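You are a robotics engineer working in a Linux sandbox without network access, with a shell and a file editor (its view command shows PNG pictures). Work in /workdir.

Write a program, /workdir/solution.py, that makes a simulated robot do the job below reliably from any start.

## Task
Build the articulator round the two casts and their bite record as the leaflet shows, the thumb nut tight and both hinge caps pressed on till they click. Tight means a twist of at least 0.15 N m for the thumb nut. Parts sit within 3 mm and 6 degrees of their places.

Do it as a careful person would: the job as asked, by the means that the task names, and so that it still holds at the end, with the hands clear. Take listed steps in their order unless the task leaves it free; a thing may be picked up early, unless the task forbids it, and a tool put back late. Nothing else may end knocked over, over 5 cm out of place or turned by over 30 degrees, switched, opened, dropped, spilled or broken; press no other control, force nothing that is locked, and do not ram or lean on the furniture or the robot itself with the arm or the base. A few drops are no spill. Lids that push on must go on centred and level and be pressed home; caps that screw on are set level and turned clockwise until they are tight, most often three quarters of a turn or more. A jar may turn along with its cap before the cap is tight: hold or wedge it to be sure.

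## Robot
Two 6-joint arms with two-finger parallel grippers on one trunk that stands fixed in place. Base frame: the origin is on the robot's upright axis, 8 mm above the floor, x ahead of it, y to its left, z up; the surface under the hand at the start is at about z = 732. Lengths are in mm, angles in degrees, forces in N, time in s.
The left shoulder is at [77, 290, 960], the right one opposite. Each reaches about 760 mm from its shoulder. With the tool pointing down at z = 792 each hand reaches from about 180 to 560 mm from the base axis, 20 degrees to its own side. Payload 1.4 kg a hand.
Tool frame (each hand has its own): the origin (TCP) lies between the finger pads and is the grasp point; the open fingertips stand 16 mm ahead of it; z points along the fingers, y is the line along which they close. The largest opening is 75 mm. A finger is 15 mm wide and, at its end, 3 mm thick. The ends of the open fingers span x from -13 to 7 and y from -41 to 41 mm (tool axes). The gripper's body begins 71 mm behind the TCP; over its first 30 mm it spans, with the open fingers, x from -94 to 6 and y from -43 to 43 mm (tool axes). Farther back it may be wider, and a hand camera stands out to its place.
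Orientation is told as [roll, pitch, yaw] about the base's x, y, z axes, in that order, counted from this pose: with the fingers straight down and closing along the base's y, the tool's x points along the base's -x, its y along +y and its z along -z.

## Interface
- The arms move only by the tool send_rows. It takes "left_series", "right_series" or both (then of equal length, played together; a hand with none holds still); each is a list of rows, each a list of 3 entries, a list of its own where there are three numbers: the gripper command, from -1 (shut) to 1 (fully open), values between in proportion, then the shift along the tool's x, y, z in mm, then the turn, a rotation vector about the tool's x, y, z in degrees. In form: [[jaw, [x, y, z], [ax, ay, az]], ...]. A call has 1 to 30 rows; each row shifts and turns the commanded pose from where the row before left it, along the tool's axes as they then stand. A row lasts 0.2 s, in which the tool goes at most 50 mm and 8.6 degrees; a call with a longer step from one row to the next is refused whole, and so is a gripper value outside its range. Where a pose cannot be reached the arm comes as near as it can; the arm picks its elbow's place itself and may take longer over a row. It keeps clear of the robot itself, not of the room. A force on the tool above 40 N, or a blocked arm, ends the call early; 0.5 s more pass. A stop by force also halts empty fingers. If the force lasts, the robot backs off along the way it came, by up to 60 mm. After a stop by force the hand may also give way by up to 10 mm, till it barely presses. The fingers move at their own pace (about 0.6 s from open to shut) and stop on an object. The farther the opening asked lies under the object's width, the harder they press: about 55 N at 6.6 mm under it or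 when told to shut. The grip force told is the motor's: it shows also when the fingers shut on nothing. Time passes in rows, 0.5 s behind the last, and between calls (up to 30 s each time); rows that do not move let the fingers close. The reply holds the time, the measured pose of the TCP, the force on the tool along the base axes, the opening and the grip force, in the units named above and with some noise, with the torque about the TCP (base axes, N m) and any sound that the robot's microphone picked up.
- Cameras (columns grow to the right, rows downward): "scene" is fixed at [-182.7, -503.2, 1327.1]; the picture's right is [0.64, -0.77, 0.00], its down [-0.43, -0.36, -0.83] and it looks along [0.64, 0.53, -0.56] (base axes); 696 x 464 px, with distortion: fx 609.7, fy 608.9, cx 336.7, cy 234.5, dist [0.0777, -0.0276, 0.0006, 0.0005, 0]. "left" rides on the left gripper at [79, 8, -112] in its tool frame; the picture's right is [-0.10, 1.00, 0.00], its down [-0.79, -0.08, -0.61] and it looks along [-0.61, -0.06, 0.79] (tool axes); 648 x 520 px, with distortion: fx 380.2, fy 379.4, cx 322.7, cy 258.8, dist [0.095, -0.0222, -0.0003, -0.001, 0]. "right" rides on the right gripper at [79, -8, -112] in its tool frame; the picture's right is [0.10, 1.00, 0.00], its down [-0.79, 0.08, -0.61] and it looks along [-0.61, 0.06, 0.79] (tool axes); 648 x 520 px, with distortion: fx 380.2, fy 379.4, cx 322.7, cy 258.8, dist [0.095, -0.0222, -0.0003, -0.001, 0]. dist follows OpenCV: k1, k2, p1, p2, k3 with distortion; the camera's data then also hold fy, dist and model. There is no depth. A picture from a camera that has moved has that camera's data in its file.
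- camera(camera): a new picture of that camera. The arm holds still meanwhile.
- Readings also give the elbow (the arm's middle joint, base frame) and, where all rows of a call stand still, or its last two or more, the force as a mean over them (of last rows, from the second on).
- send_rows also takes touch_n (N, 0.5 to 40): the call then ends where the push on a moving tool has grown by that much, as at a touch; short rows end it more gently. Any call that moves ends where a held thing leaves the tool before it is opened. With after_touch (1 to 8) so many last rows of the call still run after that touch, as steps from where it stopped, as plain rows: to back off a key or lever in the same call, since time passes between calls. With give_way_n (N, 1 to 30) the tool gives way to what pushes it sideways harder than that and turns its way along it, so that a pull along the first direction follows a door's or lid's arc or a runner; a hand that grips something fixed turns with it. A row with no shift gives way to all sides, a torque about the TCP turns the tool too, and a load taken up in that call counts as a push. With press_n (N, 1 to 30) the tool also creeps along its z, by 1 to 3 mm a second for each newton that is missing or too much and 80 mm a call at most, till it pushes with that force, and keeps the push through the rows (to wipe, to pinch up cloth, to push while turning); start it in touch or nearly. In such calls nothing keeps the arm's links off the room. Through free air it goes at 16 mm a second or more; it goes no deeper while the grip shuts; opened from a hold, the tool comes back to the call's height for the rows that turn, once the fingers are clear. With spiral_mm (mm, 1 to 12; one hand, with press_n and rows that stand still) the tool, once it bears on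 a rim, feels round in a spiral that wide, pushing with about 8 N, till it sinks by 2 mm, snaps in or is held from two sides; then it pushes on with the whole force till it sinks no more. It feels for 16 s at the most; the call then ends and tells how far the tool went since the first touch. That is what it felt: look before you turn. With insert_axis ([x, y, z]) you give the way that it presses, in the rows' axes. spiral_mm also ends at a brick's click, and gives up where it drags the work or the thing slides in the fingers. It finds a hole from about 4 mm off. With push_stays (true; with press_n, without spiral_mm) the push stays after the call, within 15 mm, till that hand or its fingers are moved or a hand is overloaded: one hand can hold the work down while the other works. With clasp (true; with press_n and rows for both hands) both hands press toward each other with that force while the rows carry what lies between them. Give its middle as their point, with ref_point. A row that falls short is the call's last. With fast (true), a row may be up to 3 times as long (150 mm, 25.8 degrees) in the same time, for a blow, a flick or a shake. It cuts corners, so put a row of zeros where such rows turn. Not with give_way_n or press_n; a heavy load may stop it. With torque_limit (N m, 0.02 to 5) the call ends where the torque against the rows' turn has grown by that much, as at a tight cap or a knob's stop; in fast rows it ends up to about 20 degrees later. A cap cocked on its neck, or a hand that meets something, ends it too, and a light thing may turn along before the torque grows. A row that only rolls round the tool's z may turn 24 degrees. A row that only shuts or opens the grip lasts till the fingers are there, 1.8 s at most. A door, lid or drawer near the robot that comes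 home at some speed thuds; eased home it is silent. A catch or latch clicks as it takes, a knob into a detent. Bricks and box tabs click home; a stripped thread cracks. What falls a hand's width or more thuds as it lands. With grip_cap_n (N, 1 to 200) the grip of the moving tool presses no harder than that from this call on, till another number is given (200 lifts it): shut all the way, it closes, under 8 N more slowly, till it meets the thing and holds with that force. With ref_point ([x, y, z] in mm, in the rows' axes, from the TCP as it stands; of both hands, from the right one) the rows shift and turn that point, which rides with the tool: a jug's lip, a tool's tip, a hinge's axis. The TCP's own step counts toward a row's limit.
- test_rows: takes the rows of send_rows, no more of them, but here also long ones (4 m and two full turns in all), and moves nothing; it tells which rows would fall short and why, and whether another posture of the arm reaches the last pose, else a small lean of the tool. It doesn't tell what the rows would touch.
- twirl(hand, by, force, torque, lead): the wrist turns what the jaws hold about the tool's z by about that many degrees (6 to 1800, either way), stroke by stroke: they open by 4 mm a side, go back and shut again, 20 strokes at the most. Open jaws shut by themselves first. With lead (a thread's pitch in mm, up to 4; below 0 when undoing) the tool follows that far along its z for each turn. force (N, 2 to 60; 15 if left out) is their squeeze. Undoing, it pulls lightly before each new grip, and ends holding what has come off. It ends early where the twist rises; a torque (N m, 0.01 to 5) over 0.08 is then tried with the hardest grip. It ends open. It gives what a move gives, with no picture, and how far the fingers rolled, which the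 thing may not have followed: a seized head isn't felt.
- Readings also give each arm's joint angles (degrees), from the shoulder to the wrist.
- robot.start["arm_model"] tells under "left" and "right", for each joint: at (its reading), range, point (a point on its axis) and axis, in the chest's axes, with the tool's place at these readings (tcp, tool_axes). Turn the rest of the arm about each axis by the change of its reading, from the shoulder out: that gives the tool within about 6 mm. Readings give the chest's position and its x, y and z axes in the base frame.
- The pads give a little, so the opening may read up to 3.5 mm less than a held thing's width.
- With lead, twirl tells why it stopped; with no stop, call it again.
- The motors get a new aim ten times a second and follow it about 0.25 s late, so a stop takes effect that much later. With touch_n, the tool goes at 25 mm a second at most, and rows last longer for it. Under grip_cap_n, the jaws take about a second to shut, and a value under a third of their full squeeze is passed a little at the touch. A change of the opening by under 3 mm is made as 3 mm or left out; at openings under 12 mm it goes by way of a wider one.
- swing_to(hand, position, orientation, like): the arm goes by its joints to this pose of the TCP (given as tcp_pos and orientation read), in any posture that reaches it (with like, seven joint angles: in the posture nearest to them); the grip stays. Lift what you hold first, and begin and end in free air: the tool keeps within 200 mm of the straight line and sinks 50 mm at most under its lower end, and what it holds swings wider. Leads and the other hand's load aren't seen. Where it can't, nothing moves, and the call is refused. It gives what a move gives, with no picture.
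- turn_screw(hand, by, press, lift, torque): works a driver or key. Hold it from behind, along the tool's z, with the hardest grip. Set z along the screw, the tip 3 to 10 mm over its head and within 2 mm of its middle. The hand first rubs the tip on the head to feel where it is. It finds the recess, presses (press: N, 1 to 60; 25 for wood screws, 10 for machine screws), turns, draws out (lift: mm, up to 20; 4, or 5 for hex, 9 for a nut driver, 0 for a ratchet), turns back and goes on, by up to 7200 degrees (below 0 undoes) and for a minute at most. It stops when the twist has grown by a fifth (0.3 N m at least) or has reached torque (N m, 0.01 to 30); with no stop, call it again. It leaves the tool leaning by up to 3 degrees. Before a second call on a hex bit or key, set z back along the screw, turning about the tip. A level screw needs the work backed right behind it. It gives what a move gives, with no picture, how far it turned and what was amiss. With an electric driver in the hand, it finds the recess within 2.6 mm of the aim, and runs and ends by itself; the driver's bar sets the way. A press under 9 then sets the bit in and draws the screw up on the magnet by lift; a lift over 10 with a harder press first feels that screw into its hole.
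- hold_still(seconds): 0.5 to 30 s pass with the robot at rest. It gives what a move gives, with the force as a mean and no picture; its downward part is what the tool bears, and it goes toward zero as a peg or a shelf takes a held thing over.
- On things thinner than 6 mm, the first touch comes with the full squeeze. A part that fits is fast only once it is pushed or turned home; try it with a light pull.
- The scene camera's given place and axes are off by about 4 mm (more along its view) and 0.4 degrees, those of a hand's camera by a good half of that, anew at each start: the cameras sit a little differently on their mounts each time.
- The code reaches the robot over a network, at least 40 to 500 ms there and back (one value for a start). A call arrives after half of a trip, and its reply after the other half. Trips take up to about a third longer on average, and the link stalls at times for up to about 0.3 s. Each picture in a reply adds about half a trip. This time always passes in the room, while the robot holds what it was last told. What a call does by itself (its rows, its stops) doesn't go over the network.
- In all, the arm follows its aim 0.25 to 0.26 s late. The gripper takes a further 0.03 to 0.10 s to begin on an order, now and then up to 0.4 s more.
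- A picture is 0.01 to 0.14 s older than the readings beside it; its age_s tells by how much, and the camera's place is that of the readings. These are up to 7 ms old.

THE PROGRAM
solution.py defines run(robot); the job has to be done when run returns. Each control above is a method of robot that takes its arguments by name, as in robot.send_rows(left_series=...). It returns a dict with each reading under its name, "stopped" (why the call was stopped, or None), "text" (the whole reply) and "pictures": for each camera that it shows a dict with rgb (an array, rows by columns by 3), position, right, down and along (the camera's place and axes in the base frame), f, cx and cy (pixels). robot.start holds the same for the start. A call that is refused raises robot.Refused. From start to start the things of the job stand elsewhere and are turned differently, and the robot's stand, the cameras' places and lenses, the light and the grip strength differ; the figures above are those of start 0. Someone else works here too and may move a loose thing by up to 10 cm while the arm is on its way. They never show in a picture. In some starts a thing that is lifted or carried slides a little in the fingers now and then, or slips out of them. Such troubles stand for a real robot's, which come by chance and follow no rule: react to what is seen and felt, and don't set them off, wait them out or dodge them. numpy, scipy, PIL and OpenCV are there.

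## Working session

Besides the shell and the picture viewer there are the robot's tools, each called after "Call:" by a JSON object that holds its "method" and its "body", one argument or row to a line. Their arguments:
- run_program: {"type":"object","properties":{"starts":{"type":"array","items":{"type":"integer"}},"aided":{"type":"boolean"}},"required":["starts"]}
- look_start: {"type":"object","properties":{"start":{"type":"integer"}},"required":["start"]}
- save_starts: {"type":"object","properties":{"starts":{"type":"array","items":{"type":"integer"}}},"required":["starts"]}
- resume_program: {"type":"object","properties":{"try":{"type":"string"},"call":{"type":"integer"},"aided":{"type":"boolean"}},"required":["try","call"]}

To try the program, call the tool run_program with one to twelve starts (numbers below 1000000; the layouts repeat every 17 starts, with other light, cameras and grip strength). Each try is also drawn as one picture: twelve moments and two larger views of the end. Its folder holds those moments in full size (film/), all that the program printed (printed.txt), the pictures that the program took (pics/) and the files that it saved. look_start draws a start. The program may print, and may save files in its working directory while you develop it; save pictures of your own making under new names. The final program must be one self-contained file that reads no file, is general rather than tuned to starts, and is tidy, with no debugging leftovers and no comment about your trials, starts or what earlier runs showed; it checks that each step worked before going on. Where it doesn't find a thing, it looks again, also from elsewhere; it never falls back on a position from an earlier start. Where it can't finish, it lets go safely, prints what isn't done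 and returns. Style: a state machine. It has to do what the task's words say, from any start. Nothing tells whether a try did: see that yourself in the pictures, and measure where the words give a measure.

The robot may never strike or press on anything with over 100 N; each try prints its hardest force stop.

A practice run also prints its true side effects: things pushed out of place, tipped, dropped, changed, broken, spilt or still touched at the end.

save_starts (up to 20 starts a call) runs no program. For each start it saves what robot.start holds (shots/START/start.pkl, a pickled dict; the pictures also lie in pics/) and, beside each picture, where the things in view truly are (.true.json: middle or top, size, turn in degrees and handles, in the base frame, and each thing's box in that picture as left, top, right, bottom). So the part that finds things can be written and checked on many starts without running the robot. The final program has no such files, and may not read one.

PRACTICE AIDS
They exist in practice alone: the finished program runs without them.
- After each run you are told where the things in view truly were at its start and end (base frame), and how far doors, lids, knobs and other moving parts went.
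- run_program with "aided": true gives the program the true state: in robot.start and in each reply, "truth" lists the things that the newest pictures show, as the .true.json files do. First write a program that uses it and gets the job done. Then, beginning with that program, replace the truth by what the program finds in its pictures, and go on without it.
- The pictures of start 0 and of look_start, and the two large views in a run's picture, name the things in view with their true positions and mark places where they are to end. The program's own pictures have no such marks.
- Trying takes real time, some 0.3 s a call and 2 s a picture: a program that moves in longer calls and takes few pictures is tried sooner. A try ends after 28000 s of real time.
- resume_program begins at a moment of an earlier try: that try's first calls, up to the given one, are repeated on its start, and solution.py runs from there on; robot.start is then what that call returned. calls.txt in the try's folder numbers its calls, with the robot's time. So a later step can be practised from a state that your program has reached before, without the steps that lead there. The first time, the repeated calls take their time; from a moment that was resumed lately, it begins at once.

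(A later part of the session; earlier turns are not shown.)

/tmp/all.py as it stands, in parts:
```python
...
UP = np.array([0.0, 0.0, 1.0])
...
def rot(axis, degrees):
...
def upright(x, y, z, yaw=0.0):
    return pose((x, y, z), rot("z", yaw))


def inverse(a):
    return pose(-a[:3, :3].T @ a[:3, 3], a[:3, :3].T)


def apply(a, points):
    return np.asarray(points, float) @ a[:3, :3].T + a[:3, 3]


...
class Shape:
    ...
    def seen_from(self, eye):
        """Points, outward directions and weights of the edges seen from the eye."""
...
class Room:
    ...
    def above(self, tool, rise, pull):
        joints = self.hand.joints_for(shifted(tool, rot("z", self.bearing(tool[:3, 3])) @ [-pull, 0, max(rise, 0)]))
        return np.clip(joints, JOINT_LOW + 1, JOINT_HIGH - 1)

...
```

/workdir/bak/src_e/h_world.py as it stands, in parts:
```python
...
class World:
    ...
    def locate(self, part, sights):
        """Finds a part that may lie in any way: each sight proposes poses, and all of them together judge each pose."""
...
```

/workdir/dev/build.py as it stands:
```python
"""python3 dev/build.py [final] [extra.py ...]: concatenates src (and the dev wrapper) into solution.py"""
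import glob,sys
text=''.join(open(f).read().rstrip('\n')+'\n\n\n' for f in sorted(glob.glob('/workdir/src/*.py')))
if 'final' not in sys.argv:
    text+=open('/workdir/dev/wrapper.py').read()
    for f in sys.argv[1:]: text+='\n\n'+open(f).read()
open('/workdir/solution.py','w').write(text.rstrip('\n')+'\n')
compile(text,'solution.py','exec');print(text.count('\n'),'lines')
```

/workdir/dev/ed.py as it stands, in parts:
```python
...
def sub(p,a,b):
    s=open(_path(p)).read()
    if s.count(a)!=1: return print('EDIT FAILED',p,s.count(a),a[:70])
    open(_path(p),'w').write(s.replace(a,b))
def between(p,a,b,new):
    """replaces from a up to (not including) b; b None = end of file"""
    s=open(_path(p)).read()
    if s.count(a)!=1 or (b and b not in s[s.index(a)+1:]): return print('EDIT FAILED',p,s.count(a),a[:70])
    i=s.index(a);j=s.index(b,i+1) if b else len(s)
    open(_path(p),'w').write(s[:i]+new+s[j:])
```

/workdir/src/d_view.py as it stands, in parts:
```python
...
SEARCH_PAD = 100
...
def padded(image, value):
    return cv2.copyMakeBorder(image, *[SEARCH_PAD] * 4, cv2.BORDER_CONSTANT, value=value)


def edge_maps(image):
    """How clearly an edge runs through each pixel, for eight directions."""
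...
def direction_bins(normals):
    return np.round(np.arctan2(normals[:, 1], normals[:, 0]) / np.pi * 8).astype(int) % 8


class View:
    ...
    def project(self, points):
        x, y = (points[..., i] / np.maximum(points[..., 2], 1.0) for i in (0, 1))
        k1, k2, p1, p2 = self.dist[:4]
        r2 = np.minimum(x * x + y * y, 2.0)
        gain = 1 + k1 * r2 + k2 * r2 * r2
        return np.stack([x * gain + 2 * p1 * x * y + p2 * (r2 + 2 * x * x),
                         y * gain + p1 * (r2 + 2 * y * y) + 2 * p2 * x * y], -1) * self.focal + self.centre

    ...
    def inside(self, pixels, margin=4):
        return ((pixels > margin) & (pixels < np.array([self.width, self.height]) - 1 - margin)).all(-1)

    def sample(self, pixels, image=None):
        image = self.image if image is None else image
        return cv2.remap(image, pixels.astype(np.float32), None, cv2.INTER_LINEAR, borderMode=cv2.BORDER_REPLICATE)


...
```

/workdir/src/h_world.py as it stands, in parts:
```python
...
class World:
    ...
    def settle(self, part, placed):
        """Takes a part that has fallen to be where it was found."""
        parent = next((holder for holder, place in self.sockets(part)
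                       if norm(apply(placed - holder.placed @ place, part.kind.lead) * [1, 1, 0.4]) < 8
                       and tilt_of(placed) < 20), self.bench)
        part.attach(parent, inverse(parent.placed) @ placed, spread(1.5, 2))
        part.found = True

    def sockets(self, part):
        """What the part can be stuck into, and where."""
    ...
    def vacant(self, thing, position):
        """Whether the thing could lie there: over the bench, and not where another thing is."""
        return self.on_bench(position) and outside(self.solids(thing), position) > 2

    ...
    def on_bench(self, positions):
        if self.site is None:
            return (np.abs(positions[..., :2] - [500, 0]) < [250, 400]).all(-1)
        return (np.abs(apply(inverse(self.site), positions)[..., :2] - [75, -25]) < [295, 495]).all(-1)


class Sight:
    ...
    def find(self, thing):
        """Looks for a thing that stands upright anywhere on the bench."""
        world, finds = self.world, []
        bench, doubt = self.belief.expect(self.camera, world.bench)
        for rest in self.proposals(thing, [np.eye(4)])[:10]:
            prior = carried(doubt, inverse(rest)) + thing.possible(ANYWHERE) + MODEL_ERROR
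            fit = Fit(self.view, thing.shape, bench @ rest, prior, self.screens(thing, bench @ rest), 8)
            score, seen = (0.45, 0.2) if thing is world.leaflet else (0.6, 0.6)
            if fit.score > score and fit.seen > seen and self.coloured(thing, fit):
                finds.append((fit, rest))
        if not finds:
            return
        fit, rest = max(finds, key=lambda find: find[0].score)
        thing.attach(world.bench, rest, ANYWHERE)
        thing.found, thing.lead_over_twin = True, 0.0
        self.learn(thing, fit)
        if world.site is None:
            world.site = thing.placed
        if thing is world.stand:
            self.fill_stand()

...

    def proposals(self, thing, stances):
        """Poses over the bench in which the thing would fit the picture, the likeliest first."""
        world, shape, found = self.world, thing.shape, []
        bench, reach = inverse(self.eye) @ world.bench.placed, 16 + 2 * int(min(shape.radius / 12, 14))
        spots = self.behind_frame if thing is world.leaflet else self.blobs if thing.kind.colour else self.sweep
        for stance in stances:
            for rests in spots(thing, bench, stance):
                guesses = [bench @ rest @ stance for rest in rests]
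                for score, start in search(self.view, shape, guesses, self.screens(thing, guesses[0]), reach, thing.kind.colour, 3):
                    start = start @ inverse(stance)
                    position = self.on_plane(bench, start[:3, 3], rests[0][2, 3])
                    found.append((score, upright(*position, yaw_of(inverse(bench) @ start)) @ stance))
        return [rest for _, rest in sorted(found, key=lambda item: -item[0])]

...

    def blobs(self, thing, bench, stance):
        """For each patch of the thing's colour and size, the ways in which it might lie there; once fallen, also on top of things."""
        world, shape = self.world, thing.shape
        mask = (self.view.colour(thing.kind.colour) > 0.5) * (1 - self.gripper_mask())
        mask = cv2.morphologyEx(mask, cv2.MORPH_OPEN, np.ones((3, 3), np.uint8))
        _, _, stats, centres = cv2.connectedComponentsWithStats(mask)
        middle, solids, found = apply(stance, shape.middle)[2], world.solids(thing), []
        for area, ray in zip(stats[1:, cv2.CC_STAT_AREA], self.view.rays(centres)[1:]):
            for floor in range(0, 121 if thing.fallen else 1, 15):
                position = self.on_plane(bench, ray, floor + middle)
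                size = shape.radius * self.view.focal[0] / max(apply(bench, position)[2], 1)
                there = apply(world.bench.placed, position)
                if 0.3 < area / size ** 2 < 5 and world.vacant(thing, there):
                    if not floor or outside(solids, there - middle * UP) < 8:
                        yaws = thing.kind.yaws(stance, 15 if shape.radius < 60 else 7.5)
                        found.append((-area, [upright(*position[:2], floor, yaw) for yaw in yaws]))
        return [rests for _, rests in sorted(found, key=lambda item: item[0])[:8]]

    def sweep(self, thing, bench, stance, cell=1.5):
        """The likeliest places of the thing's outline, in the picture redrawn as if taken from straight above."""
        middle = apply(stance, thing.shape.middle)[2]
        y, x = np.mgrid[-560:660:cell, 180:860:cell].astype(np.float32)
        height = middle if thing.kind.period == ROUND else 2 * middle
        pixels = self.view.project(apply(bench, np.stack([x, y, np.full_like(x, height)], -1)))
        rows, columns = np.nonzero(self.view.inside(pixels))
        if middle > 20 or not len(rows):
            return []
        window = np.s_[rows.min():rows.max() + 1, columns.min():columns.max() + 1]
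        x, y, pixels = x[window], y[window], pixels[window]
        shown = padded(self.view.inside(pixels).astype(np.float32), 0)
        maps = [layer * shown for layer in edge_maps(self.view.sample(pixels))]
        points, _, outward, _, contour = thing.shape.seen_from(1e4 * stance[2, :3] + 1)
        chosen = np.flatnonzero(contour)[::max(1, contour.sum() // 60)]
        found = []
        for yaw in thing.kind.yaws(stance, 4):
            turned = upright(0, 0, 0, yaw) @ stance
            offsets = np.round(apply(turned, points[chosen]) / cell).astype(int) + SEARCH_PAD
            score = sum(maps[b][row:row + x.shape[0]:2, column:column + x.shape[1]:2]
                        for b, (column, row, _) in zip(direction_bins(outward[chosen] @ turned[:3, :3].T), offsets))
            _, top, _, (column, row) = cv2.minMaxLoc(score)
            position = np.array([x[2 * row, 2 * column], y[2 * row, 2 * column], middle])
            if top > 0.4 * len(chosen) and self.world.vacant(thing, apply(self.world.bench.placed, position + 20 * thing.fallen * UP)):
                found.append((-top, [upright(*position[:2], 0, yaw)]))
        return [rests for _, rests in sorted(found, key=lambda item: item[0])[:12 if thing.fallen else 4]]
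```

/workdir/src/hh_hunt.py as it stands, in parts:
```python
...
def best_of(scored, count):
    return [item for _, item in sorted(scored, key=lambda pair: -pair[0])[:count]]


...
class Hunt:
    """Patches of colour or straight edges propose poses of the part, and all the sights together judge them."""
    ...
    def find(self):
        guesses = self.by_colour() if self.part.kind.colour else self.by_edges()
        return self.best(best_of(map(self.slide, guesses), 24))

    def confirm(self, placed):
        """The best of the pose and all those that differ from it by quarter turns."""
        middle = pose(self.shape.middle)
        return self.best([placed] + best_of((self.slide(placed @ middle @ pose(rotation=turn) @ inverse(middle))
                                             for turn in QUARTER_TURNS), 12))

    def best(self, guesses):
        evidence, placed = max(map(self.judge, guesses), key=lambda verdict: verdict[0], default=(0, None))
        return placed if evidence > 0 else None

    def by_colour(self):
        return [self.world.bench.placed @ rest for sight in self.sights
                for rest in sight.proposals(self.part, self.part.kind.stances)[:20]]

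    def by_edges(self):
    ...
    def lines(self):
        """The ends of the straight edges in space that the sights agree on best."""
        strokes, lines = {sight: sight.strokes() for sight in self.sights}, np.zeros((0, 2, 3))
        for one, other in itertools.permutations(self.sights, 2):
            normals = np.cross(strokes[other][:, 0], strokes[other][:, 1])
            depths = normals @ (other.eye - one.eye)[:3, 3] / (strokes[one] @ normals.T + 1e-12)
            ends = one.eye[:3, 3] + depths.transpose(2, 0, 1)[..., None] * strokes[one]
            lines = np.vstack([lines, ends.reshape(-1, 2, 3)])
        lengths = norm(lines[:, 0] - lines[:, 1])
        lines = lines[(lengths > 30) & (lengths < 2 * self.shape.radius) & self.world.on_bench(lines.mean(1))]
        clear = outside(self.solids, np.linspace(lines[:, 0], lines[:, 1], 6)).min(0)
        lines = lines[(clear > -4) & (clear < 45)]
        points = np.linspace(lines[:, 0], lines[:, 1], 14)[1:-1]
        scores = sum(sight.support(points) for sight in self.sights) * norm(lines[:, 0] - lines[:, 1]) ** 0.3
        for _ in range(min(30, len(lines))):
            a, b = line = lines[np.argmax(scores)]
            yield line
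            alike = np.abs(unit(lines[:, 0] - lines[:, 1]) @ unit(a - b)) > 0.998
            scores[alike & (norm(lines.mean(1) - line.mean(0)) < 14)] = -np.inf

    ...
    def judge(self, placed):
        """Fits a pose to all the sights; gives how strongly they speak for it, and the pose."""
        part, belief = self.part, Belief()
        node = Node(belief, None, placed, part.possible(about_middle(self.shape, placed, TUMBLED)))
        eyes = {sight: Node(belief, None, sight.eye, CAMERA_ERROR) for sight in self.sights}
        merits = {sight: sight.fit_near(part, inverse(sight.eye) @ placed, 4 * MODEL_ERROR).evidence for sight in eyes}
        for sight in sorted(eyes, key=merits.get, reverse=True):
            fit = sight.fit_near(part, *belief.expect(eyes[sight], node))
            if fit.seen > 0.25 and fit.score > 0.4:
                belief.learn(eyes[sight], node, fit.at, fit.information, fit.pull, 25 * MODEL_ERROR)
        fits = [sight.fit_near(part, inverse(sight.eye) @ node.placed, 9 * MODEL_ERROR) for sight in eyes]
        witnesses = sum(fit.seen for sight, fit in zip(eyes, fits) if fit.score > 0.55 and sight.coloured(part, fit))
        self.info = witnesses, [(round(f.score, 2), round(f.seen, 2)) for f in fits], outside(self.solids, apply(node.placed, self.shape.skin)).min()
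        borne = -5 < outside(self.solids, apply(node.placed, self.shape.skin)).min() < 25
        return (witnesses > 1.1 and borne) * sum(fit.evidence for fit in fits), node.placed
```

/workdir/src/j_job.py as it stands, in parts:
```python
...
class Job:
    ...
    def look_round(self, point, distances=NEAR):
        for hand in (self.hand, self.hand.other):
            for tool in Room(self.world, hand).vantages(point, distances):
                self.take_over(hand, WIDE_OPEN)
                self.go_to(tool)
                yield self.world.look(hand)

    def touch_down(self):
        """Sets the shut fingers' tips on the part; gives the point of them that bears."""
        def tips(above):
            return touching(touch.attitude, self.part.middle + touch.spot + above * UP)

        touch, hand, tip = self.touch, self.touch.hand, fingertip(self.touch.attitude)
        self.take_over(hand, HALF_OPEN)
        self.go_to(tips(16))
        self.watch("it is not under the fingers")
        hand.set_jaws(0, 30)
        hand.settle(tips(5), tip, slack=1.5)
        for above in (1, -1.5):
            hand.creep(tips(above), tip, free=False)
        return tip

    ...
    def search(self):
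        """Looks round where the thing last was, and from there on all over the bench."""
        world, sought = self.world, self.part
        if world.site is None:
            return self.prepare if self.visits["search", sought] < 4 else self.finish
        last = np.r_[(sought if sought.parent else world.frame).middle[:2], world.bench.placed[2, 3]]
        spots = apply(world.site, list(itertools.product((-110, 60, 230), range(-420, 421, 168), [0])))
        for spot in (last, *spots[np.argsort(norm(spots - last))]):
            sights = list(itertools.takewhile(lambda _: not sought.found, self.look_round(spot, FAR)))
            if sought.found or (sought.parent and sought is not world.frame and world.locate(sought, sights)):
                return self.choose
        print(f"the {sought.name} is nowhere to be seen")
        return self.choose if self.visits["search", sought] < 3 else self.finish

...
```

```bash
cd /workdir && cat src/d_view.py | sed -n 1,241p; cat dev/ed.py
```

```text
# ---------------------------------------------------------------------------
# Pictures, and fitting a shape's edges to them
# ---------------------------------------------------------------------------

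HUES = {"blue": (220, 16, 0.45, 1), "yellow": (42, 12, 0.33, 0.66), "purple": (288, 24, 0.33, 1), "red": (3, 12, 0.5, 1),
        "green": (122, 38, 0.15, 0.5), "brass": (40, 12, 0.62, 1), "wood": (29, 8, 0.38, 0.7), "ivory": (33, 20, 0.08, 0.18)}
VIVID = (2.2 * np.eye(3) - 1.2 / 3).astype(np.float32)
EDGE_VARIANCE = 4.0
CHANCE = 0.4        # how well an edge is matched where it speaks neither for a pose nor against it
SEARCH_PAD = 100


def ramp(values, zero, one):
    return np.clip((values - zero) / (one - zero), 0, 1)


def padded(image, value):
    return cv2.copyMakeBorder(image, *[SEARCH_PAD] * 4, cv2.BORDER_CONSTANT, value=value)


def edge_maps(image):
    """How clearly an edge runs through each pixel, for eight directions."""
    smooth = cv2.GaussianBlur(cv2.transform(image, VIVID), (0, 0), 0.8)
    total = np.ones((1, 3))
    dx, dy = (cv2.Sobel(smooth, cv2.CV_32F, *d) for d in ((1, 0), (0, 1)))
    xx, xy, yy = (cv2.transform(product, total) for product in (dx * dx, dx * dy, dy * dy))
    strength = xx + yy + 3 * (16 + 0.027 * cv2.transform(smooth, total)) ** 2
    cosine, sine, maps = (xx - yy) / strength, 2 * xy / strength, []
    for angle in np.arange(8) * np.pi / 4:
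        aligned = np.maximum(cv2.addWeighted(cosine, np.cos(angle), sine, np.sin(angle), 0), 0)
        maps.append(padded(cv2.blur(cv2.dilate(aligned * aligned * aligned, np.ones((3, 3))), (3, 3)), 0.2))
    return maps


def direction_bins(normals):
    return np.round(np.arctan2(normals[:, 1], normals[:, 0]) / np.pi * 8).astype(int) % 8


class View:
    """One picture. All points are in the camera's own axes."""

    def __init__(self, picture):
        self.rgb = np.ascontiguousarray(picture["rgb"])
        self.height, self.width = self.rgb.shape[:2]
        self.focal = np.array([picture["f"], picture.get("fy", picture["f"])])
        self.centre = np.array([picture["cx"], picture["cy"]])
        self.dist = np.array(picture.get("dist", np.zeros(5)), float)
        axes = np.column_stack([picture[k] for k in ("right", "down", "along")])
        self.told = pose(picture["position"], Rotation.from_matrix(axes).as_matrix())
        self.image = cv2.GaussianBlur(self.rgb.astype(np.float32), (0, 0), 0.6)
        self.colours = {}

    def tones(self):
        """Hue, saturation and brightness, with the bench as the neutral colour of brightness 1."""
        pixels = self.image[::6, ::6].reshape(-1, 3)
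        plain = pixels[(pixels.min(1) > 0.75 * pixels.max(1)) & (pixels[:, 1] > 0.6 * np.percentile(pixels, 85))]
        bench = np.median(plain if len(plain) > 50 else pixels, 0) + 1
        return cv2.split(cv2.cvtColor(cv2.GaussianBlur(self.image, (0, 0), 0.6) / bench, cv2.COLOR_RGB2HSV))

    def colour(self, name):
        """How well each pixel matches a colour, from 0 to 1."""
        if name not in self.colours:
            hue, saturation, brightness = self.tones
            if name == "black":
                match = ramp(brightness, 0.6, 0.4) * ramp(saturation * brightness, 0.16, 0.08)
            else:
                middle, width, least, most = HUES[name]
                match = (ramp(np.abs(wrap(hue - middle)), 1.5 * width, 0.7 * width) * ramp(brightness, 0.15, 0.3)
                         * ramp(saturation, 0.6 * least, least) * ramp(saturation, most + 0.12, most))
            if name == "ivory":
                match = np.maximum(match * ramp(brightness, 0.5, 0.7), ramp(brightness, 1.1, 1.4) * ramp(saturation, 0.35, 0.25))
            self.colours[name] = match.astype(np.float32)
        return self.colours[name]

    def edges(self):
        return edge_maps(self.image)

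    def project(self, points):
        x, y = (points[..., i] / np.maximum(points[..., 2], 1.0) for i in (0, 1))
        k1, k2, p1, p2 = self.dist[:4]
        r2 = np.minimum(x * x + y * y, 2.0)
        gain = 1 + k1 * r2 + k2 * r2 * r2
        return np.stack([x * gain + 2 * p1 * x * y + p2 * (r2 + 2 * x * x),
                         y * gain + p1 * (r2 + 2 * y * y) + 2 * p2 * x * y], -1) * self.focal + self.centre

    def rays(self, pixels):
        flat = ((np.asarray(pixels, float) - self.centre) / self.focal).reshape(-1, 1, 2)
        flat = cv2.undistortPoints(flat, np.eye(3), self.dist).reshape(-1, 2)
        return unit(np.c_[flat, np.ones(len(flat))])

    def inside(self, pixels, margin=4):
        return ((pixels > margin) & (pixels < np.array([self.width, self.height]) - 1 - margin)).all(-1)

    def sample(self, pixels, image=None):
        image = self.image if image is None else image
        return cv2.remap(image, pixels.astype(np.float32), None, cv2.INTER_LINEAR, borderMode=cv2.BORDER_REPLICATE)


class Outline:
    """The edges of a shape as they should show in a view, and the steps of colour found across them."""

    def __init__(self, view, shape, at, screens=(), reach=6):
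        points, tangents, outward, weight, contour = shape.seen_from(inverse(at)[:3, 3])
        placed = apply(at, points)
        keep = view.inside(view.project(placed)) & (placed[:, 2] > 20)
        beside = placed + 0.008 * placed[:, 2:] * (outward @ at[:3, :3].T)
        tested = np.vstack([placed - 1.5 * unit(placed), beside - 3.5 * unit(beside)])
        keep &= ~hidden(screens, np.zeros(3), tested).reshape(2, -1).any(0)
        self.view, self.points, self.weight, self.contour = view, points[keep], weight[keep], contour[keep]
        self.seen = weight[contour & keep].sum() / weight[contour].sum()
        self.pixels = view.project(placed[keep])
        along = view.project(apply(at, self.points + 0.5 * tangents[keep])) - self.pixels
        self.normals = unit(along)[:, ::-1] * [1, -1]
        out = view.project(apply(at, self.points + 0.5 * outward[keep])) - self.pixels
        self.normals *= np.where((self.normals * out).sum(1) < 0, -1, 1)[:, None]
        self.length = norm(along) * 2 * shape.spacing
        if reach and len(self.points) > 8:
            self.find_steps(unit(along), reach, shape.colour)

    def find_steps(self, along, reach, colour):
        offsets = np.arange(-reach - 2, reach + 2.01, 0.5)
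        line = self.pixels[:, None] + offsets[:, None] * self.normals[:, None]
        profile = sum(self.view.sample(line + k * along[:, None]) for k in (-1.5, 0, 1.5)) / 3
        step = norm((profile[:, 4:] - profile[:, :-4]) @ VIVID)
        before, here, after = step[:, :-2], step[:, 1:-1], step[:, 2:]
        peak = (here >= before) & (here > after)
        where = offsets[3:-3] + 0.25 * (after - before) / np.maximum(2 * here - before - after, 1e-6)
        contrast = here / (5.0 + 0.02 * profile[:, 3:-3].mean(2))
        strength = np.where(peak, np.clip(contrast - 0.8, 0, None), 0)
        if colour:
            match = self.view.sample(line, self.view.colour(colour))
            change = np.abs(match[:, 6:] - match[:, :-6])
            strength[self.contour] *= (0.1 + 1.5 * change).clip(0, 1)[self.contour]
        best = np.argsort(-strength, 1)[:, :4]
        self.strength = np.take_along_axis(strength, best, 1)
        self.steps = np.where(self.strength > 0, np.take_along_axis(where, best, 1), 99.0)

    def misses(self, at, scale):
        """For each sample the distance in pixels to its likeliest step, and how clear that step is."""
        moved = ((self.view.project(apply(at, self.points)) - self.pixels) * self.normals).sum(1)
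        miss = self.steps - moved[:, None]
        best = np.argmax(np.sqrt(self.strength) / (1 + (miss / (1.0 + scale)) ** 2) ** 2, 1)[:, None]
        strength = np.take_along_axis(self.strength, best, 1)[:, 0]
        return np.take_along_axis(miss, best, 1)[:, 0], strength ** 2 / (strength ** 2 + 1.0)

    def slopes(self, at):
        """Pixels that each sample moves along its normal per unit twist of the shape."""
        placed = apply(at, self.points)
        here = self.view.project(placed)
        slope = np.stack([((self.view.project(placed + 0.1 * at[:3, i]) - here) * self.normals).sum(1) / 0.1
                          for i in range(3)], 1)
        return np.c_[slope, np.cross(self.points, slope)]

    def variants(self, at, doubt):
        """The pixels that the doubt spans, and poses within it that change the outline's form, not just its place."""
        root = np.linalg.cholesky(doubt)
        slopes = self.slopes(at) @ root
        warps = slopes - self.normals @ np.linalg.lstsq(self.normals, slopes, rcond=None)[0]
        _, sizes, modes = np.linalg.svd(warps / np.sqrt(len(warps)), full_matrices=False)
        counts = np.minimum(1.3 * sizes[:3], (4, 2, 1)).astype(int)
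        steps = np.array(list(itertools.product(*(np.arange(-n, n + 1) * 2 / size for n, size in zip(counts, sizes)))))
        return np.percentile(norm(slopes), 85), [at @ from_twist(root @ (step @ modes[:3])) for step in steps[norm(steps) < 2.7]]


class Fit:
    """A shape's pose in a view, from a guess and that guess's covariance (a twist in the shape's axes)."""

    def __init__(self, view, shape, guess, doubt, screens=(), reach=6, start=None):
        self.at = guess if start is None else start
        self.score = self.seen = self.support = self.merit = self.evidence = 0.0
        self.information, self.pull = np.zeros((6, 6)), np.zeros(6)
        prior = np.linalg.inv(doubt)
        scale = reach / 2
        while True:
            self.outline = outline = Outline(view, shape, self.at, screens, max(3, round(2 * scale)))
            if len(outline.points) <= 8:
                return
            slopes = outline.slopes(self.at)
            last = scale < 0.8
            for _ in range(5):
                miss, clear = outline.misses(self.at, scale)
                weight = outline.weight * clear * np.minimum(outline.length, 6) / EDGE_VARIANCE
                weight = weight / (1 + (miss / (1.5 * scale)) ** 2) ** 2
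                self.information, pull = slopes.T @ (weight[:, None] * slopes), slopes.T @ (weight * miss)
                trust = min(1.0, 1.0 / scale ** 2)
                step = np.linalg.solve(trust * self.information + prior,
                                       trust * pull - prior @ to_twist(inverse(guess) @ self.at))
                self.at = self.at @ from_twist(step)
                self.pull = pull - self.information @ step
                scale = max(0.7, scale * 0.85)
            if last:
                break
        miss, clear = outline.misses(self.at, scale)
        share = outline.weight * outline.contour
        self.seen = outline.seen
        self.support = (share * clear * (np.abs(miss) < 1.3)).sum()
        self.score = self.support / max(share.sum(), 1e-6)
        stray = to_twist(inverse(guess) @ self.at)
        matched = clear / (1 + (miss / 1.3) ** 4)
        self.merit = np.average(matched, weights=outline.weight) - 0.002 * min(stray @ prior @ stray, 50)
        self.evidence = (matched - CHANCE) @ (np.sqrt(outline.weight) * np.minimum(outline.length, 6))


def screens_of(shape, at):
    """A shape's solids in the axes that its pose is given in."""
    back = inverse(at)
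    return [planes @ back for planes in shape.solids]


def slide_scores(view, outline, reach, colour):
    """How well the outline matches the picture's edges and colour, slid up to reach pixels each way in steps of two."""
    def window(image, pixel):
        x, y = pixel
        return image[y - reach:y + reach + 1:2, x - reach:x + reach + 1:2]

    chosen = np.flatnonzero(outline.contour)
    chosen = chosen[::max(1, len(chosen) // 90)]
    pixels, normals, weight = outline.pixels[chosen] + SEARCH_PAD, outline.normals[chosen], outline.weight[chosen]
    on, inner, outer = (np.round(pixels + k * normals).astype(int) for k in (0, -3, 3))
    score = sum(w * window(view.edges[b], p) for w, b, p in zip(weight, direction_bins(normals), on))
    if colour:
        match = padded(view.colour(colour), 0.3)
        score = 0.5 * score + sum(w * (0.5 * window(match, a) - 0.25 * window(match, b)) for w, a, b in zip(weight, inner, outer))
    return score / weight.sum()


def search(view, shape, guesses, screens=(), reach=24, colour=None, keep=1):
    """Slides each guess over the picture; gives the best (score, pose)."""
    shifts, found = np.arange(-reach, reach + 1, 2), []
    penalty = 0.05 * (shifts[:, None] ** 2 + shifts ** 2) / reach ** 2
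    for guess in guesses:
        outline = Outline(view, shape, guess, screens, None)
        if outline.contour.sum() >= 10:
            score = slide_scores(view, outline, reach, colour) - penalty
            row, column = np.unravel_index(np.argmax(score), score.shape)
            middle = outline.pixels[outline.contour].mean(0)
            before, after = view.rays([middle, middle + [shifts[column], shifts[row]]])
            found.append((float(score[row, column]), from_twist(np.r_[0, 0, 0, np.cross(before, after)]) @ guess))
    return sorted(found, key=lambda item: -item[0])[:keep]
def _path(p): return '/workdir/'+(p if '/' in p else 'src/'+p)
def sub(p,a,b):
    s=open(_path(p)).read()
    if s.count(a)!=1: return print('EDIT FAILED',p,s.count(a),a[:70])
    open(_path(p),'w').write(s.replace(a,b))
def between(p,a,b,new):
    """replaces from a up to (not including) b; b None = end of file"""
    s=open(_path(p)).read()
    if s.count(a)!=1 or (b and b not in s[s.index(a)+1:]): return print('EDIT FAILED',p,s.count(a),a[:70])
    i=s.index(a);j=s.index(b,i+1) if b else len(s)
    open(_path(p),'w').write(s[:i]+new+s[j:])
```

```bash
cd /workdir && cat src/g_hand.py; cat dev/drops.py; cat dev/wrapper.py | head -90
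```

```text
# ---------------------------------------------------------------------------
# Moving a soft arm exactly: commands lead the joints by their friction and load
# ---------------------------------------------------------------------------

class Setback(Exception):
    """A step did not work."""


CAMERA_MOUNT = {"left": from_twist([80.49, 7.14, -111.49, -0.4973, -0.54676, 1.60152]),
                "right": from_twist([79.49, -6.96, -111.98, -0.53443, -0.48377, 1.41511])}
STIFFNESS = np.radians([80, 80, 80, 10, 10, 10])              # N m per degree
FRICTION = np.array([0.3, 1.35, 0.72, 0.62, 0.6, 0.6])        # degrees that a moving joint trails
SMALLEST_STEP = np.array([0.25, 0.17, 0.6, 0.14, 0.15, 0.5])  # degrees; smaller steps are lost in stick and slip


class Hand:
    def __init__(self, robot, belief, name):
        self.robot, self.name = robot, name
        self.reply = robot.start
        self.linkage = Linkage(belief, name, self.read_joints())
        self.tool = Node(belief, self.linkage, np.eye(4), spread(0.5, 0.1))
        self.camera = Node(belief, self.tool, CAMERA_MOUNT[name], spread(2.5, 0.25))
        self.told_mount = inverse(self.read_pose()) @ View(robot.start["pictures"][name]).told
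        self.command, self.load, self.friction = self.joints, np.zeros(6), FRICTION
        self.opening, self.squeeze = WIDE_OPEN, 30.0
        self.in_step, self.sounds = False, []
        self.other = None

    def reading(self, what):
        return np.array(self.reply[f"{self.name}_{what}"], float)

    def read_pose(self):
        turn = Rotation.from_euler("xyz", self.reading("orientation"), degrees=True)
        return pose(self.reading("tcp_pos"), turn.as_matrix() @ DOWNWARD)

    def read_joints(self):
        """The joint angles, with the rounding of their readings taken out by way of the pose's."""
        joints, told = np.delete(self.reading("joint angles"), 2), self.read_pose()
        points, axes, tool = chain(self.name, joints)
        slopes = np.c_[np.radians(np.cross(axes, tool[:3, 3] - points)), axes, np.eye(6)].T
        misses = np.r_[told[:3, 3] - tool[:3, 3], np.degrees(to_twist(told @ inverse(tool))[3:]), np.zeros(6)]
        return joints + np.linalg.lstsq(slopes, misses, rcond=None)[0]

    @property
    def joints(self):
        return self.linkage.joints

    @property
    def gap(self):
        return float(self.reading("finger_gap"))

    @property
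    def blocked(self):
        return norm(self.reading("ft_force")) > 12

    def joints_for(self, tool):
        return self.linkage.joints_for(tool @ inverse(self.tool.rest))

    def tool_at(self, joints):
        return self.linkage.tool_at(joints) @ self.tool.rest

    def take(self, reply):
        self.reply = reply
        self.sounds += re.findall("snap|click|pop", str(reply.get("heard")))
        self.linkage.follow(self.read_joints())

    def picture(self):
        view = View(self.robot.camera(camera=self.name)["pictures"][self.name])
        self.linkage.follow(backward(self.name, view.told @ inverse(self.told_mount)))
        return view

    def synchronise(self):
        """Makes the commanded pose a known one; rows only tell steps from it."""
        if self.in_step:
            return
        here = self.read_pose()
        try:
            self.take(self.robot.swing_to(hand=self.name, position=self.reading("tcp_pos").tolist(),
                                          orientation=self.reading("orientation").tolist()))
            self.in_step = True
        except self.robot.Refused:
            return
        self.command = backward(self.name, here)

    def rows_to(self, command):
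        for count in itertools.count(1):
            poses = [forward(self.name, joints) for joints in np.linspace(self.command, command, count + 1)]
            steps = np.array([to_twist(inverse(a) @ b) for a, b in zip(poses, poses[1:])])
            if norm(steps[:, :3]).max() < 48 and norm(steps[:, 3:]).max() < np.radians(8.4):
                self.command, jaw = command, 2 * self.opening / WIDE_OPEN - 1
                return [[jaw, step[:3].tolist(), np.degrees(step[3:]).tolist()] for step in steps]

    def send(self, commands, **options):
        rows = [row for command in commands for row in self.rows_to(command)]
        for first in range(0, len(rows), 30):
            series = {f"{self.name}_series": rows[first:first + 30]}
            self.take(self.robot.send_rows(**series, grip_cap_n=self.squeeze, **options))
            reasons = [f"{key}: {text}" for key, text in self.reply.items()
                       if text and (key.startswith("stopped") or "out of reach" in key)]
            if reasons:
                self.command, self.in_step = self.joints, False
                raise Setback(reasons[0])

    def follow(self, path, push=0.0, point=PAD, free=True, **options):
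        """Goes through these joint angles and comes to rest, all the while pushing down at a point of the tool."""
        before, path = self.joints, np.vstack([self.joints, path, *[path[-1]] * 3])
        way = np.tanh(np.diff(path[:-3], axis=0) / 0.02)
        lead = self.friction * np.vstack([0.8 * way[0], way, way[-1], way[-1], 0.4 * way[-1]])
        if push:
            lead += [self.lead_for(joints, point, -push * UP) for joints in path]
        self.send(path + self.load + lead, **options)
        if free and not self.blocked:
            steady = np.abs(way[-3:].mean(0)) > 0.95
            short = np.clip(path[-1] - self.joints, -1, 1) * steady * np.where(np.abs(path[-1] - before) > 1.5, 1, 0.6)
            self.load = np.clip(self.load + 0.55 * short, -2.5, 2.5)
            self.friction = np.clip(self.friction + 0.15 * short * way[-1], 0.7 * FRICTION, 1.6 * FRICTION)

    def line(self, start, goal, pace):
        """Joint angles along a straight way between two sets of them, pace mm apart."""
        a, b = self.tool_at(start), self.tool_at(goal)
        count = int(max(norm(b[:3, 3] - a[:3, 3]), 4 * np.abs(goal - start).max()) / pace) + 1
        swung = np.linspace(start, goal, count + 1)[1:]
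        straight = np.array([self.joints_for(pose(position, self.tool_at(joints)[:3, :3]))
                             for joints, position in zip(swung, np.linspace(a[:3, 3], b[:3, 3], count + 1)[1:])])
        return straight if min(map(leeway, straight)) > -1 else swung

    def glide(self, goal, pace=8.0, free=True):
        joints = self.joints_for(goal)
        if leeway(joints) < -4:
            raise Setback("the arm does not reach there")
        self.follow(self.line(self.joints, joints, pace), free=free)

    def missing(self, goal, point):
        """The shift of a point of the tool, and the turn, that would bring the tool to the goal."""
        here = self.tool.placed
        return np.r_[apply(goal, point) - apply(here, point), to_twist(goal @ inverse(here))[3:]]

    def lead_for(self, joints, point, force, twist=0.0):
        """The lead of the joints for a force at a point of the tool and a twist about the upright."""
        torques = joint_torques(self.name, joints, force, apply(forward(self.name, joints), point))
        return (torques + twist * chain(self.name, joints)[1][:, 2]) / STIFFNESS

    def step_to(self, goal, point, slack=1.0):
        """The joints' step to a goal near by; where the elbow or the trunk joint would jump, the wrist makes up for it."""
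        twists = self.linkage.twists(self.joints)
        twists[:3] += np.cross(twists[3:].T, apply(self.tool.placed, point)).T
        weights, missing, moving = np.array([1, 1, 0.6, 30, 30, 50]), self.missing(goal, point), np.ones(6, bool)
        for joint in (2, 0, 0):
            step = np.linalg.lstsq(weights[:, None] * twists * moving, weights * missing, rcond=1e-6)[0]
            moving[joint] = abs(step[joint]) > SMALLEST_STEP[joint]
        moving &= np.abs(step) > SMALLEST_STEP * [1, slack, 1, slack, slack, slack]
        return moving * (step + np.sign(step) * JOINT_PLAY + self.linkage.play)

    def creep(self, goal, point, push=0.0, free=True):
        path = np.linspace(self.joints, self.joints + self.step_to(goal, point), 3)[1:]
        self.follow(path, push, point, free)

    def settle(self, goal, point=PAD, slack=1.0):
        for _ in range(6):
            step = self.step_to(goal, point, slack)
            if not step.any():
                return
            if np.abs(step).max() > 3:
                self.glide(goal)
            else:
                self.creep(goal, point)
            if self.blocked:
                self.relax()
                raise Setback("the hand has met something")

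    def lean(self, path, push, point=PAD, twist=0.0):
        """Aims at these joint angles in turn, pushing down at a point of the tool and twisting clockwise."""
        commands = [joints + self.load + self.lead_for(joints, point, -push * UP, -twist) for joints in path]
        self.send(commands if len(commands) > 1 else [(self.command + commands[0]) / 2, commands[0]])

    def relax(self):
        self.lean([self.joints], 0.0)

    def set_jaws(self, opening, squeeze=None):
        self.opening, self.squeeze = float(np.clip(opening, 0, WIDE_OPEN)), squeeze or self.squeeze
        self.send([self.command] * (3 if opening else 7))


"""list of the drop cases of run 024: (run, call, part name, [(call, hand, file, truth)])"""
from snap import *
TRUE={'incisal table':'incisal table','mounting plate':'mounting plate','lower cast':'yellow lower cast','bite record':'bite record','upper cast':'green upper cast','left post':'fork post','right post':'fork post','arm':'articulator arm','thumb nut':'thumb nut','left cap':'hinge cap','right cap':'hinge cap','incisal pin':'incisal pin'}
def sights(f,limit=2):
    """replays the calls after a snapshot; yields (job, Sight, truth list, call)"""
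    d=os.path.dirname(f);n=int(os.path.basename(f)[1:5]);calls=pickle.load(open(d+'/calls.pkl','rb'))
    first=int(open(d+'/log.txt').readline().split('#')[1].split()[0])
    files=[f for f in sorted(glob.glob(d+'/pics/*.png'),key=lambda f:int(os.path.basename(f).split('_')[0])) if '/000_' not in f]
    files=files[-sum(c[0]=='camera' for c in calls):]
    j=load(f);w=j.world;k=sum(c[0]=='camera' for c in calls[:n-first]);got=0
    for i,(what,a,rep) in list(enumerate(calls))[n-first:]:
        w.robot.n=first+i+1
        if what!='camera': getattr(w,a.get('hand') or ('left' if 'left_series' in a else 'right')).take(rep);continue
        w.robot.file=files[k];k+=1;h=getattr(w,a['camera']);yield j,Sight(w,h,h.picture()),rep.get('truth',[]),first+i+1
        got+=1
        if got==limit: return
# ---- development wrapper: logging only ----
import pickle, time, traceback, io, os
np.set_printoptions(suppress=True, linewidth=220, precision=2)
RESUME = None
_log = []
_T0 = time.process_time()
def log(*a):
    _log.append(' '.join(('%.2f' % x if isinstance(x, float) else str(x)) for x in a))
def tw(a):
    return to_twist(a) * [1, 1, 1, 57.3, 57.3, 57.3]
class Spy:
    def __init__(s, robot):
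        s.r = robot; s.start = robot.start; s.Refused = robot.Refused; s.n = 0; s.pics = 0; s.calls = []; s.truth = {}; s.clock = 0; s.last = robot.start
    def __getattr__(s, name):
        f = getattr(s.r, name)
        def g(**k):
            try: rep = f(**k)
            except s.Refused as e:
                log('   REFUSED', name, e); raise
            s.n += 1; s.pics += name == 'camera'
            s.calls.append((name, k, {a: b for a, b in rep.items() if a != 'pictures'}))
            if name == 'camera': s.truth = rep.get('truth', [])
            if 'clock' in rep: s.clock = rep['clock']; s.last = rep
            odd = {a: b for a, b in rep.items() if b and not a.startswith(('left_', 'right_', 'chest', 'left joints', 'right joints')) and a not in ('text', 'truth', 'pictures', 'clock')}
            if odd: log('   #%d' % s.n, name, odd)
            return rep
        return g
_study = Sight.study; _fit = Sight.fit; _learn = Sight.learn; _track = Sight.track
def study(s):
    s.fits = {}; s.learned = {}; t = time.process_time()
    before = {x: (x.found, s.belief.expect(s.camera, x)[0]) for x in s.world.things if x.parent}
    _study(s); out = s.confirmed
    spy = s.world.robot
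    im = (255 * (s.view.rgb[..., ::-1] / 255.) ** .8).astype(np.uint8); im = cv2.resize(im, None, fx=1.5, fy=1.5, interpolation=cv2.INTER_CUBIC)
    words = []
    for x, f in {**s.fits, **s.learned}.items():
        if f.seen < 0.2: continue
        words.append('%s%s %d/%d' % ('' if x in out else '!', ('+' if x in out and not before.get(x, [0])[0] else '') + x.name[0] + x.name.split()[-1][:3], f.score * 100, f.seen * 100))
        o = f.outline; miss, clear = o.misses(f.at, .7)
        for p, m, c in zip(s.view.project(apply(f.at, o.points)), miss, clear):
            q = (p + .5) * 1.5 - .5
            cv2.circle(im, (int(q[0] * 16), int(q[1] * 16)), 9, ((0, 255, 0) if x in out else (0, 255, 255)) if abs(m) < 1 and c > .3 else (0, 0, 255), -1, cv2.LINE_AA, 4)
    cv2.imwrite('v%04d.jpg' % spy.n, im[::-1, ::-1], [cv2.IMWRITE_JPEG_QUALITY, 88])
    log('  look #%d p%d %s %.1fs' % (spy.n, spy.pics, s.hand.name[0], time.process_time() - t), ', '.join(words))
    for x in (s.world.frame, JOB.part):
        if x in out and x in before: log('      surprise', x.name, tw(inverse(before[x][1]) @ s.belief.expect(s.camera, x)[0]))
    if JOB.part and JOB.part.kind is NUT and not JOB.held and JOB.part.parent is s.world.frame: log('      NUT', *[tw(inverse(s.world.frame.placed @ x.seat) @ x.placed).round(1) for x in (JOB.part, s.world.named['arm'], s.world.named['upper cast'], s.world.named['bite record'])])
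    if JOB.held: log('      to target', tw(inverse(JOB.target) @ JOB.part.placed))
    return out
def fit(s, thing, *a):
    f = _fit(s, thing, *a)
    if not a: s.fits[thing] = f
    return f
def learn(s, thing, f):
    s.learned[thing] = f; return _learn(s, thing, f)
Sight.study, Sight.fit, Sight.learn = study, fit, learn
_creep = Hand.creep; _follow = Hand.follow; _jaws = Hand.set_jaws
D6 = np.array([1, 1, 1, 57.3, 57.3, 57.3])
def creep(s, goal, point, push=0.0, free=True, **k):
    a = s.missing(goal, point) * D6; q = s.joints; _creep(s, goal, point, push, free, **k)
    log('    creep #%d' % s.robot.n, a.round(1), '->', (s.missing(goal, point) * D6).round(1), 'dq', (s.joints - q).round(2), 'F', s.reading('ft_force'), *(['push %.1f h %.2f' % (push, JOB.height)] if JOB.held and not free else []))
def follow(s, path, *a, **k):
    _follow(s, path, *a, **k)
    if len(path) > 2: log('    follow #%d' % s.robot.n, s.name[0], len(path), s.tool.placed[:3, 3].round(0), 'q', s.joints.round(0), 'err', s.joints - path[-1], 'load', s.load, 'fr', s.friction)
_send = Hand.send
def send(s, c, **k):
    import sys
    who = sys._getframe(2).f_code.co_name; a = s.tool.placed; _send(s, c, **k)
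    if who in ('tighten', 'press'): log('    %s #%d' % (who, s.robot.n), 'moved', (-s.missing(a, PAD) * D6).round(1), 'lag6 %.2f' % (s.command - s.joints - s.load)[5], 'F', s.reading('ft_force'), 'T', s.reading('torque'), s.gap)
Hand.send = send
def jaws(s, *a, **k):
    _jaws(s, *a, **k); log('    jaws #%d' % s.robot.n, a, s.gap, s.reading('grip_force'), 'F', s.reading('ft_force'))
Hand.creep, Hand.follow, Hand.set_jaws = creep, follow, jaws
_CONST = lambda: {k: v for k, v in globals().items() if isinstance(v, (Kind, type)) and getattr(v, '__module__', None) == Kind.__module__}
class _P(pickle.Pickler):
    def persistent_id(s, o):
        if isinstance(o, Spy): return 'robot'
        if not hasattr(s, 'ids'):
            s.ids = {id(v): k for k, v in _CONST().items()}; s.ids.update({id(v.shape): k + '.shape' for k, v in _CONST().items() if isinstance(v, Kind)})
        return s.ids.get(id(o))
class _U(pickle.Unpickler):
    def persistent_load(s, k): return s.spy if k == 'robot' else eval(k)
def snapshot(job, name):
    for h in job.world.hands: h.reply = {k: v for k, v in h.reply.items() if k != 'pictures'}
    with open('s%04d_%s.pkl' % (job.robot.n, name), 'wb') as f: _P(f, 1).dump(job)
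def _state(name):
    f = getattr(Job, name)
    @functools.wraps(f)
    def g(s):
        log('%s %s #%d t=%.0f cpu=%.0f' % (name.upper(), s.part.name if s.part else '', s.robot.n, s.robot.clock, time.process_time() - _T0))
```

```bash
cd /workdir && cat > /tmp/e1.py <<'EOF'
from ed import *
sub('hh_hunt.py','''        return self.best(best_of(map(self.slide, guesses), 24))
''','''        return self.best([self.part.placed] + best_of(map(self.slide, guesses), 24))
''')
sub('hh_hunt.py','''    def by_colour(self):
        return [self.world.bench.placed @ rest for sight in self.sights
                for rest in sight.proposals(self.part, self.part.kind.stances)[:20]]
''','''    def in_the_open(self, positions):
        """Over the bench, but not at the leaflet, which is full of straight lines."""
        leaflet = self.world.leaflet
        at_leaflet = (np.abs(apply(inverse(leaflet.placed), positions)[..., :2]) < [104, 222]).all(-1)
        return self.world.on_bench(positions) & ~(leaflet.found & at_leaflet)

    def by_colour(self):
        return [self.world.bench.placed @ rest for sight in self.sights
                for rest in sight.proposals(self.part, self.part.kind.stances, range(0, 121, 15))[:20]]
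''')
sub('hh_hunt.py','self.world.on_bench(lines.mean(1))]','self.in_the_open(lines.mean(1))]')
sub('hh_hunt.py','''        return (witnesses > 1.1 and borne) * sum''','''        free = self.in_the_open(apply(node.placed, self.shape.middle))
        return (witnesses > 1.1 and borne and free) * sum''')
sub('h_world.py','''    def proposals(self, thing, stances):
        """Poses over the bench in which the thing would fit the picture, the likeliest first."""''','''    def proposals(self, thing, stances=(np.eye(4),), floors=(0,)):
        """Poses, at these heights over the bench, in which the thing would fit the picture, the likeliest first."""''')
sub('h_world.py','self.proposals(thing, [np.eye(4)])[:10]','self.proposals(thing)[:10]')
sub('h_world.py','spots(thing, bench, stance):','spots(thing, bench, stance, floors):')
sub('h_world.py','''    def blobs(self, thing, bench, stance):
        """For each patch of the thing's colour and size, the ways in which it might lie there; once fallen, also on top of things."""''','''    def blobs(self, thing, bench, stance, floors):
        """For each patch of the thing's colour and size, the ways in which it might lie there."""''')
sub('h_world.py','for floor in range(0, 121 if thing.fallen else 1, 15):','for floor in floors:')
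between('h_world.py','    def sweep(self, thing, bench, stance, cell=1.5):',None,'''    def sweep(self, thing, bench, *_, cell=1.5):
        """The likeliest places of a flat thing's outline, in the picture redrawn as if taken from straight above."""
        middle = thing.shape.middle[2]
        y, x = np.mgrid[-560:660:cell, 180:860:cell].astype(np.float32)
        pixels = self.view.project(apply(bench, np.stack([x, y, np.full_like(x, 2 * middle)], -1)))
        rows, columns = np.nonzero(self.view.inside(pixels))
        if not len(rows):
            return []
        window = np.s_[rows.min():rows.max() + 1, columns.min():columns.max() + 1]
        x, y, pixels = x[window], y[window], pixels[window]
        shown = padded(self.view.inside(pixels).astype(np.float32), 0)
        maps = [layer * shown for layer in edge_maps(self.view.sample(pixels))]
        points, _, outward, _, contour = thing.shape.seen_from(1e4 * UP + 1)
        chosen = np.flatnonzero(contour)[::max(1, contour.sum() // 60)]
        found = []
        for yaw in np.arange(0, thing.kind.period, 4):
            turn = rot("z", yaw).T
            offsets = np.round(points[chosen] @ turn / cell).astype(int) + SEARCH_PAD
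            score = sum(maps[b][row:row + x.shape[0]:2, column:column + x.shape[1]:2]
                        for b, (column, row, _) in zip(direction_bins(outward[chosen] @ turn), offsets))
            _, top, _, (column, row) = cv2.minMaxLoc(score)
            position = np.array([x[2 * row, 2 * column], y[2 * row, 2 * column], middle])
            if top > 0.4 * len(chosen) and self.world.vacant(thing, apply(self.world.bench.placed, position)):
                found.append((-top, [upright(*position[:2], 0, yaw)]))
        return [rests for _, rests in sorted(found, key=lambda item: item[0])[:4]]
''')
sub('h_world.py','''        part.found = True

    def sockets''','''        part.found = part.fallen = True

    def sockets''')
sub('j_job.py','''            if sought.found or (sought.parent and sought is not world.frame and world.locate(sought, sights)):''','''            if sought.found or (sought.parent and sought is not world.frame and self.track_down(sights)):''')
sub('j_job.py','''    def touch_down(self):''','''    def track_down(self, sights):
        """Where the sights seem to show the part fallen, looks closer; tells whether it is there."""
        world, part = self.world, self.part
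        placed = Hunt(world, part, sights).find()
        if placed is not None:
            placed = Hunt(world, part, sights + list(self.look_round(apply(placed, part.shape.middle)))).confirm(placed)
        if placed is not None and not part.found:
            world.settle(part, placed)
        return part.found

    def touch_down(self):''')
EOF
dev/py /tmp/e1.py; python3 dev/build.py; cd dev; (time ./py hunt_test.py runs/029_start{18,21,23,27} 2>&1 | cut -c1-150) > /tmp/h1.txt 2>&1 & (time ./py hunt_test.py runs/029_start29 runs/028_start{20,24,26,28} 2>&1 | cut -c1-150) > /tmp/h2.txt 2>&1; wait; cat /tmp/h1.txt /tmp/h2.txt
```

```text
2627 lines
02918_lpost OK t111 [ 0. -2. -1.] t111 ev506 83/98 75/97 92/100 82/98 -1 15s
02918_aarm OK t8 [ 2.  1. -0.] t7 ev1436 79/100 88/100 87/99 93/98 -0 33s
02918_ipin OK t92 [ 1.  1. -0.] t91 ev463 93/97 88/91 93/100 93/99 -0 6s
02918_rpost OK t111 [ 0. -3. -0.] t111 ev488 82/99 77/97 88/100 84/99 -1 12s
02921_lpost OK t90 [ 1.  1. -2.] t90 ev119 64/98 16/76 33/100 65/84 -3 16s
02921_aarm OK t0 [-2.  1.  1.] t1 ev811 84/100 69/100 56/100 52/100 -1 23s
02921_ipin OK t96 [-2.  0.  1.] t95 ev380 77/100 79/100 86/100 76/100 -0 5s
02921_rpost OK t71 [-1.  0. -1.] t71 ev542 83/100 80/100 83/92 77/99 -2 16s
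02923_lpost OK t61 [ 1. -2. -2.] t61 ev380 81/90 83/96 82/95 59/89 -3 14s
02923_aarm OK t16 [ 1.  1. -0.] t16 ev1428 92/100 90/100 77/100 83/95 0 29s
02923_ipin OK t87 [ 0. -1.  2.] t88 ev371 77/100 90/100 84/100 90/100 1 5s
02923_rpost OK t61 [ 2. -0. -3.] t61 ev463 88/91 81/96 86/95 95/86 -3 12s
02927_lpost OK t90 [ 1. -1. -2.] t90 ev511 67/100 90/100 62/96 80/100 -2 14s
02927_aarm BAD t0 [ 36. 218.  40.] t148 ev163 12/48 90/79 83/82 11/97 0 25s
02927_ipin OK t95 [ 1. -1. -3.] t92 ev301 72/100 79/100 83/100 81/100 0 6s
02927_rpost BAD t90 15s

real	4m35.478s
user	4m30.687s
sys	0m0.973s
02929_lpost BAD t90 13s
02929_aarm OK t20 [-1. -1. -0.] t160 ev911 87/72 77/90 86/93 88/98 1 31s
02929_ipin BAD t5 [-59. 193. -53.] t93 ev0 54/95 53/100 0/0 40/70 -2 5s
02929_rpost OK t104 [ 2. -0. -1.] t104 ev713 91/100 95/100 73/97 91/100 -1 16s
02820_itabl OK t90 [1. 1. 0.] t91 ev189 88/100 88/100 79/100 80/100 1 7s
02820_mplat OK t8 [-0.  0.  0.] t8 ev597 98/100 95/100 95/100 99/100 0 9s
02820_lcast OK t180 [1. 1. 0.] t180 ev452 90/100 77/100 76/100 71/100 0 24s
02820_rpost BAD t22 16s
02820_ipin BAD t87 [18. 37. 18.] t85 ev163 75/49 64/97 68/100 54/100 1 6s
02824_itabl OK t90 [-1.  1.  1.] t91 ev240 88/100 90/100 77/100 77/100 1 4s
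02824_lcast OK t0 [1. 1. 0.] t0 ev546 97/100 97/100 98/100 97/100 -1 20s
02824_breco OK t0 [1. 1. 2.] t0 ev561 98/100 98/100 97/100 97/100 0 7s
02824_ucast OK t90 [1. 2. 0.] t90 ev200 0/0 63/100 56/100 61/98 -1 15s
02824_aarm OK t75 [0. 2. 2.] t109 ev541 76/79 77/86 65/70 76/74 0 37s
02826_lcast OK t0 [-1.  1. -1.] t0 ev463 96/100 94/100 97/100 68/100 -1 17s
02826_breco OK t0 [-3. -0.  1.] t0 ev528 68/100 97/100 99/100 97/100 0 9s
02826_lpost OK t0 [ 1. -1. -1.] t0 ev468 90/99 84/100 82/98 82/98 -1 18s
02828_mplat OK t0 [-1. -1.  1.] t0 ev871 99/100 99/100 99/100 98/100 1 11s
02828_lcast OK t0 [-1.  1. -1.] t1 ev310 0/0 97/100 98/100 98/100 -1 12s
02828_breco OK t0 [-1. -0.  2.] t1 ev406 94/100 99/100 99/100 99/100 0 6s
02828_ucast OK t0 [-1.  1.  2.] t1 ev879 83/100 87/100 89/100 87/100 1 22s
02828_rpost OK t0 [ 1. -0. -0.] t0 ev473 88/100 79/100 87/100 87/100 0 15s

real	6m8.504s
user	6m3.120s
sys	0m0.817s
```

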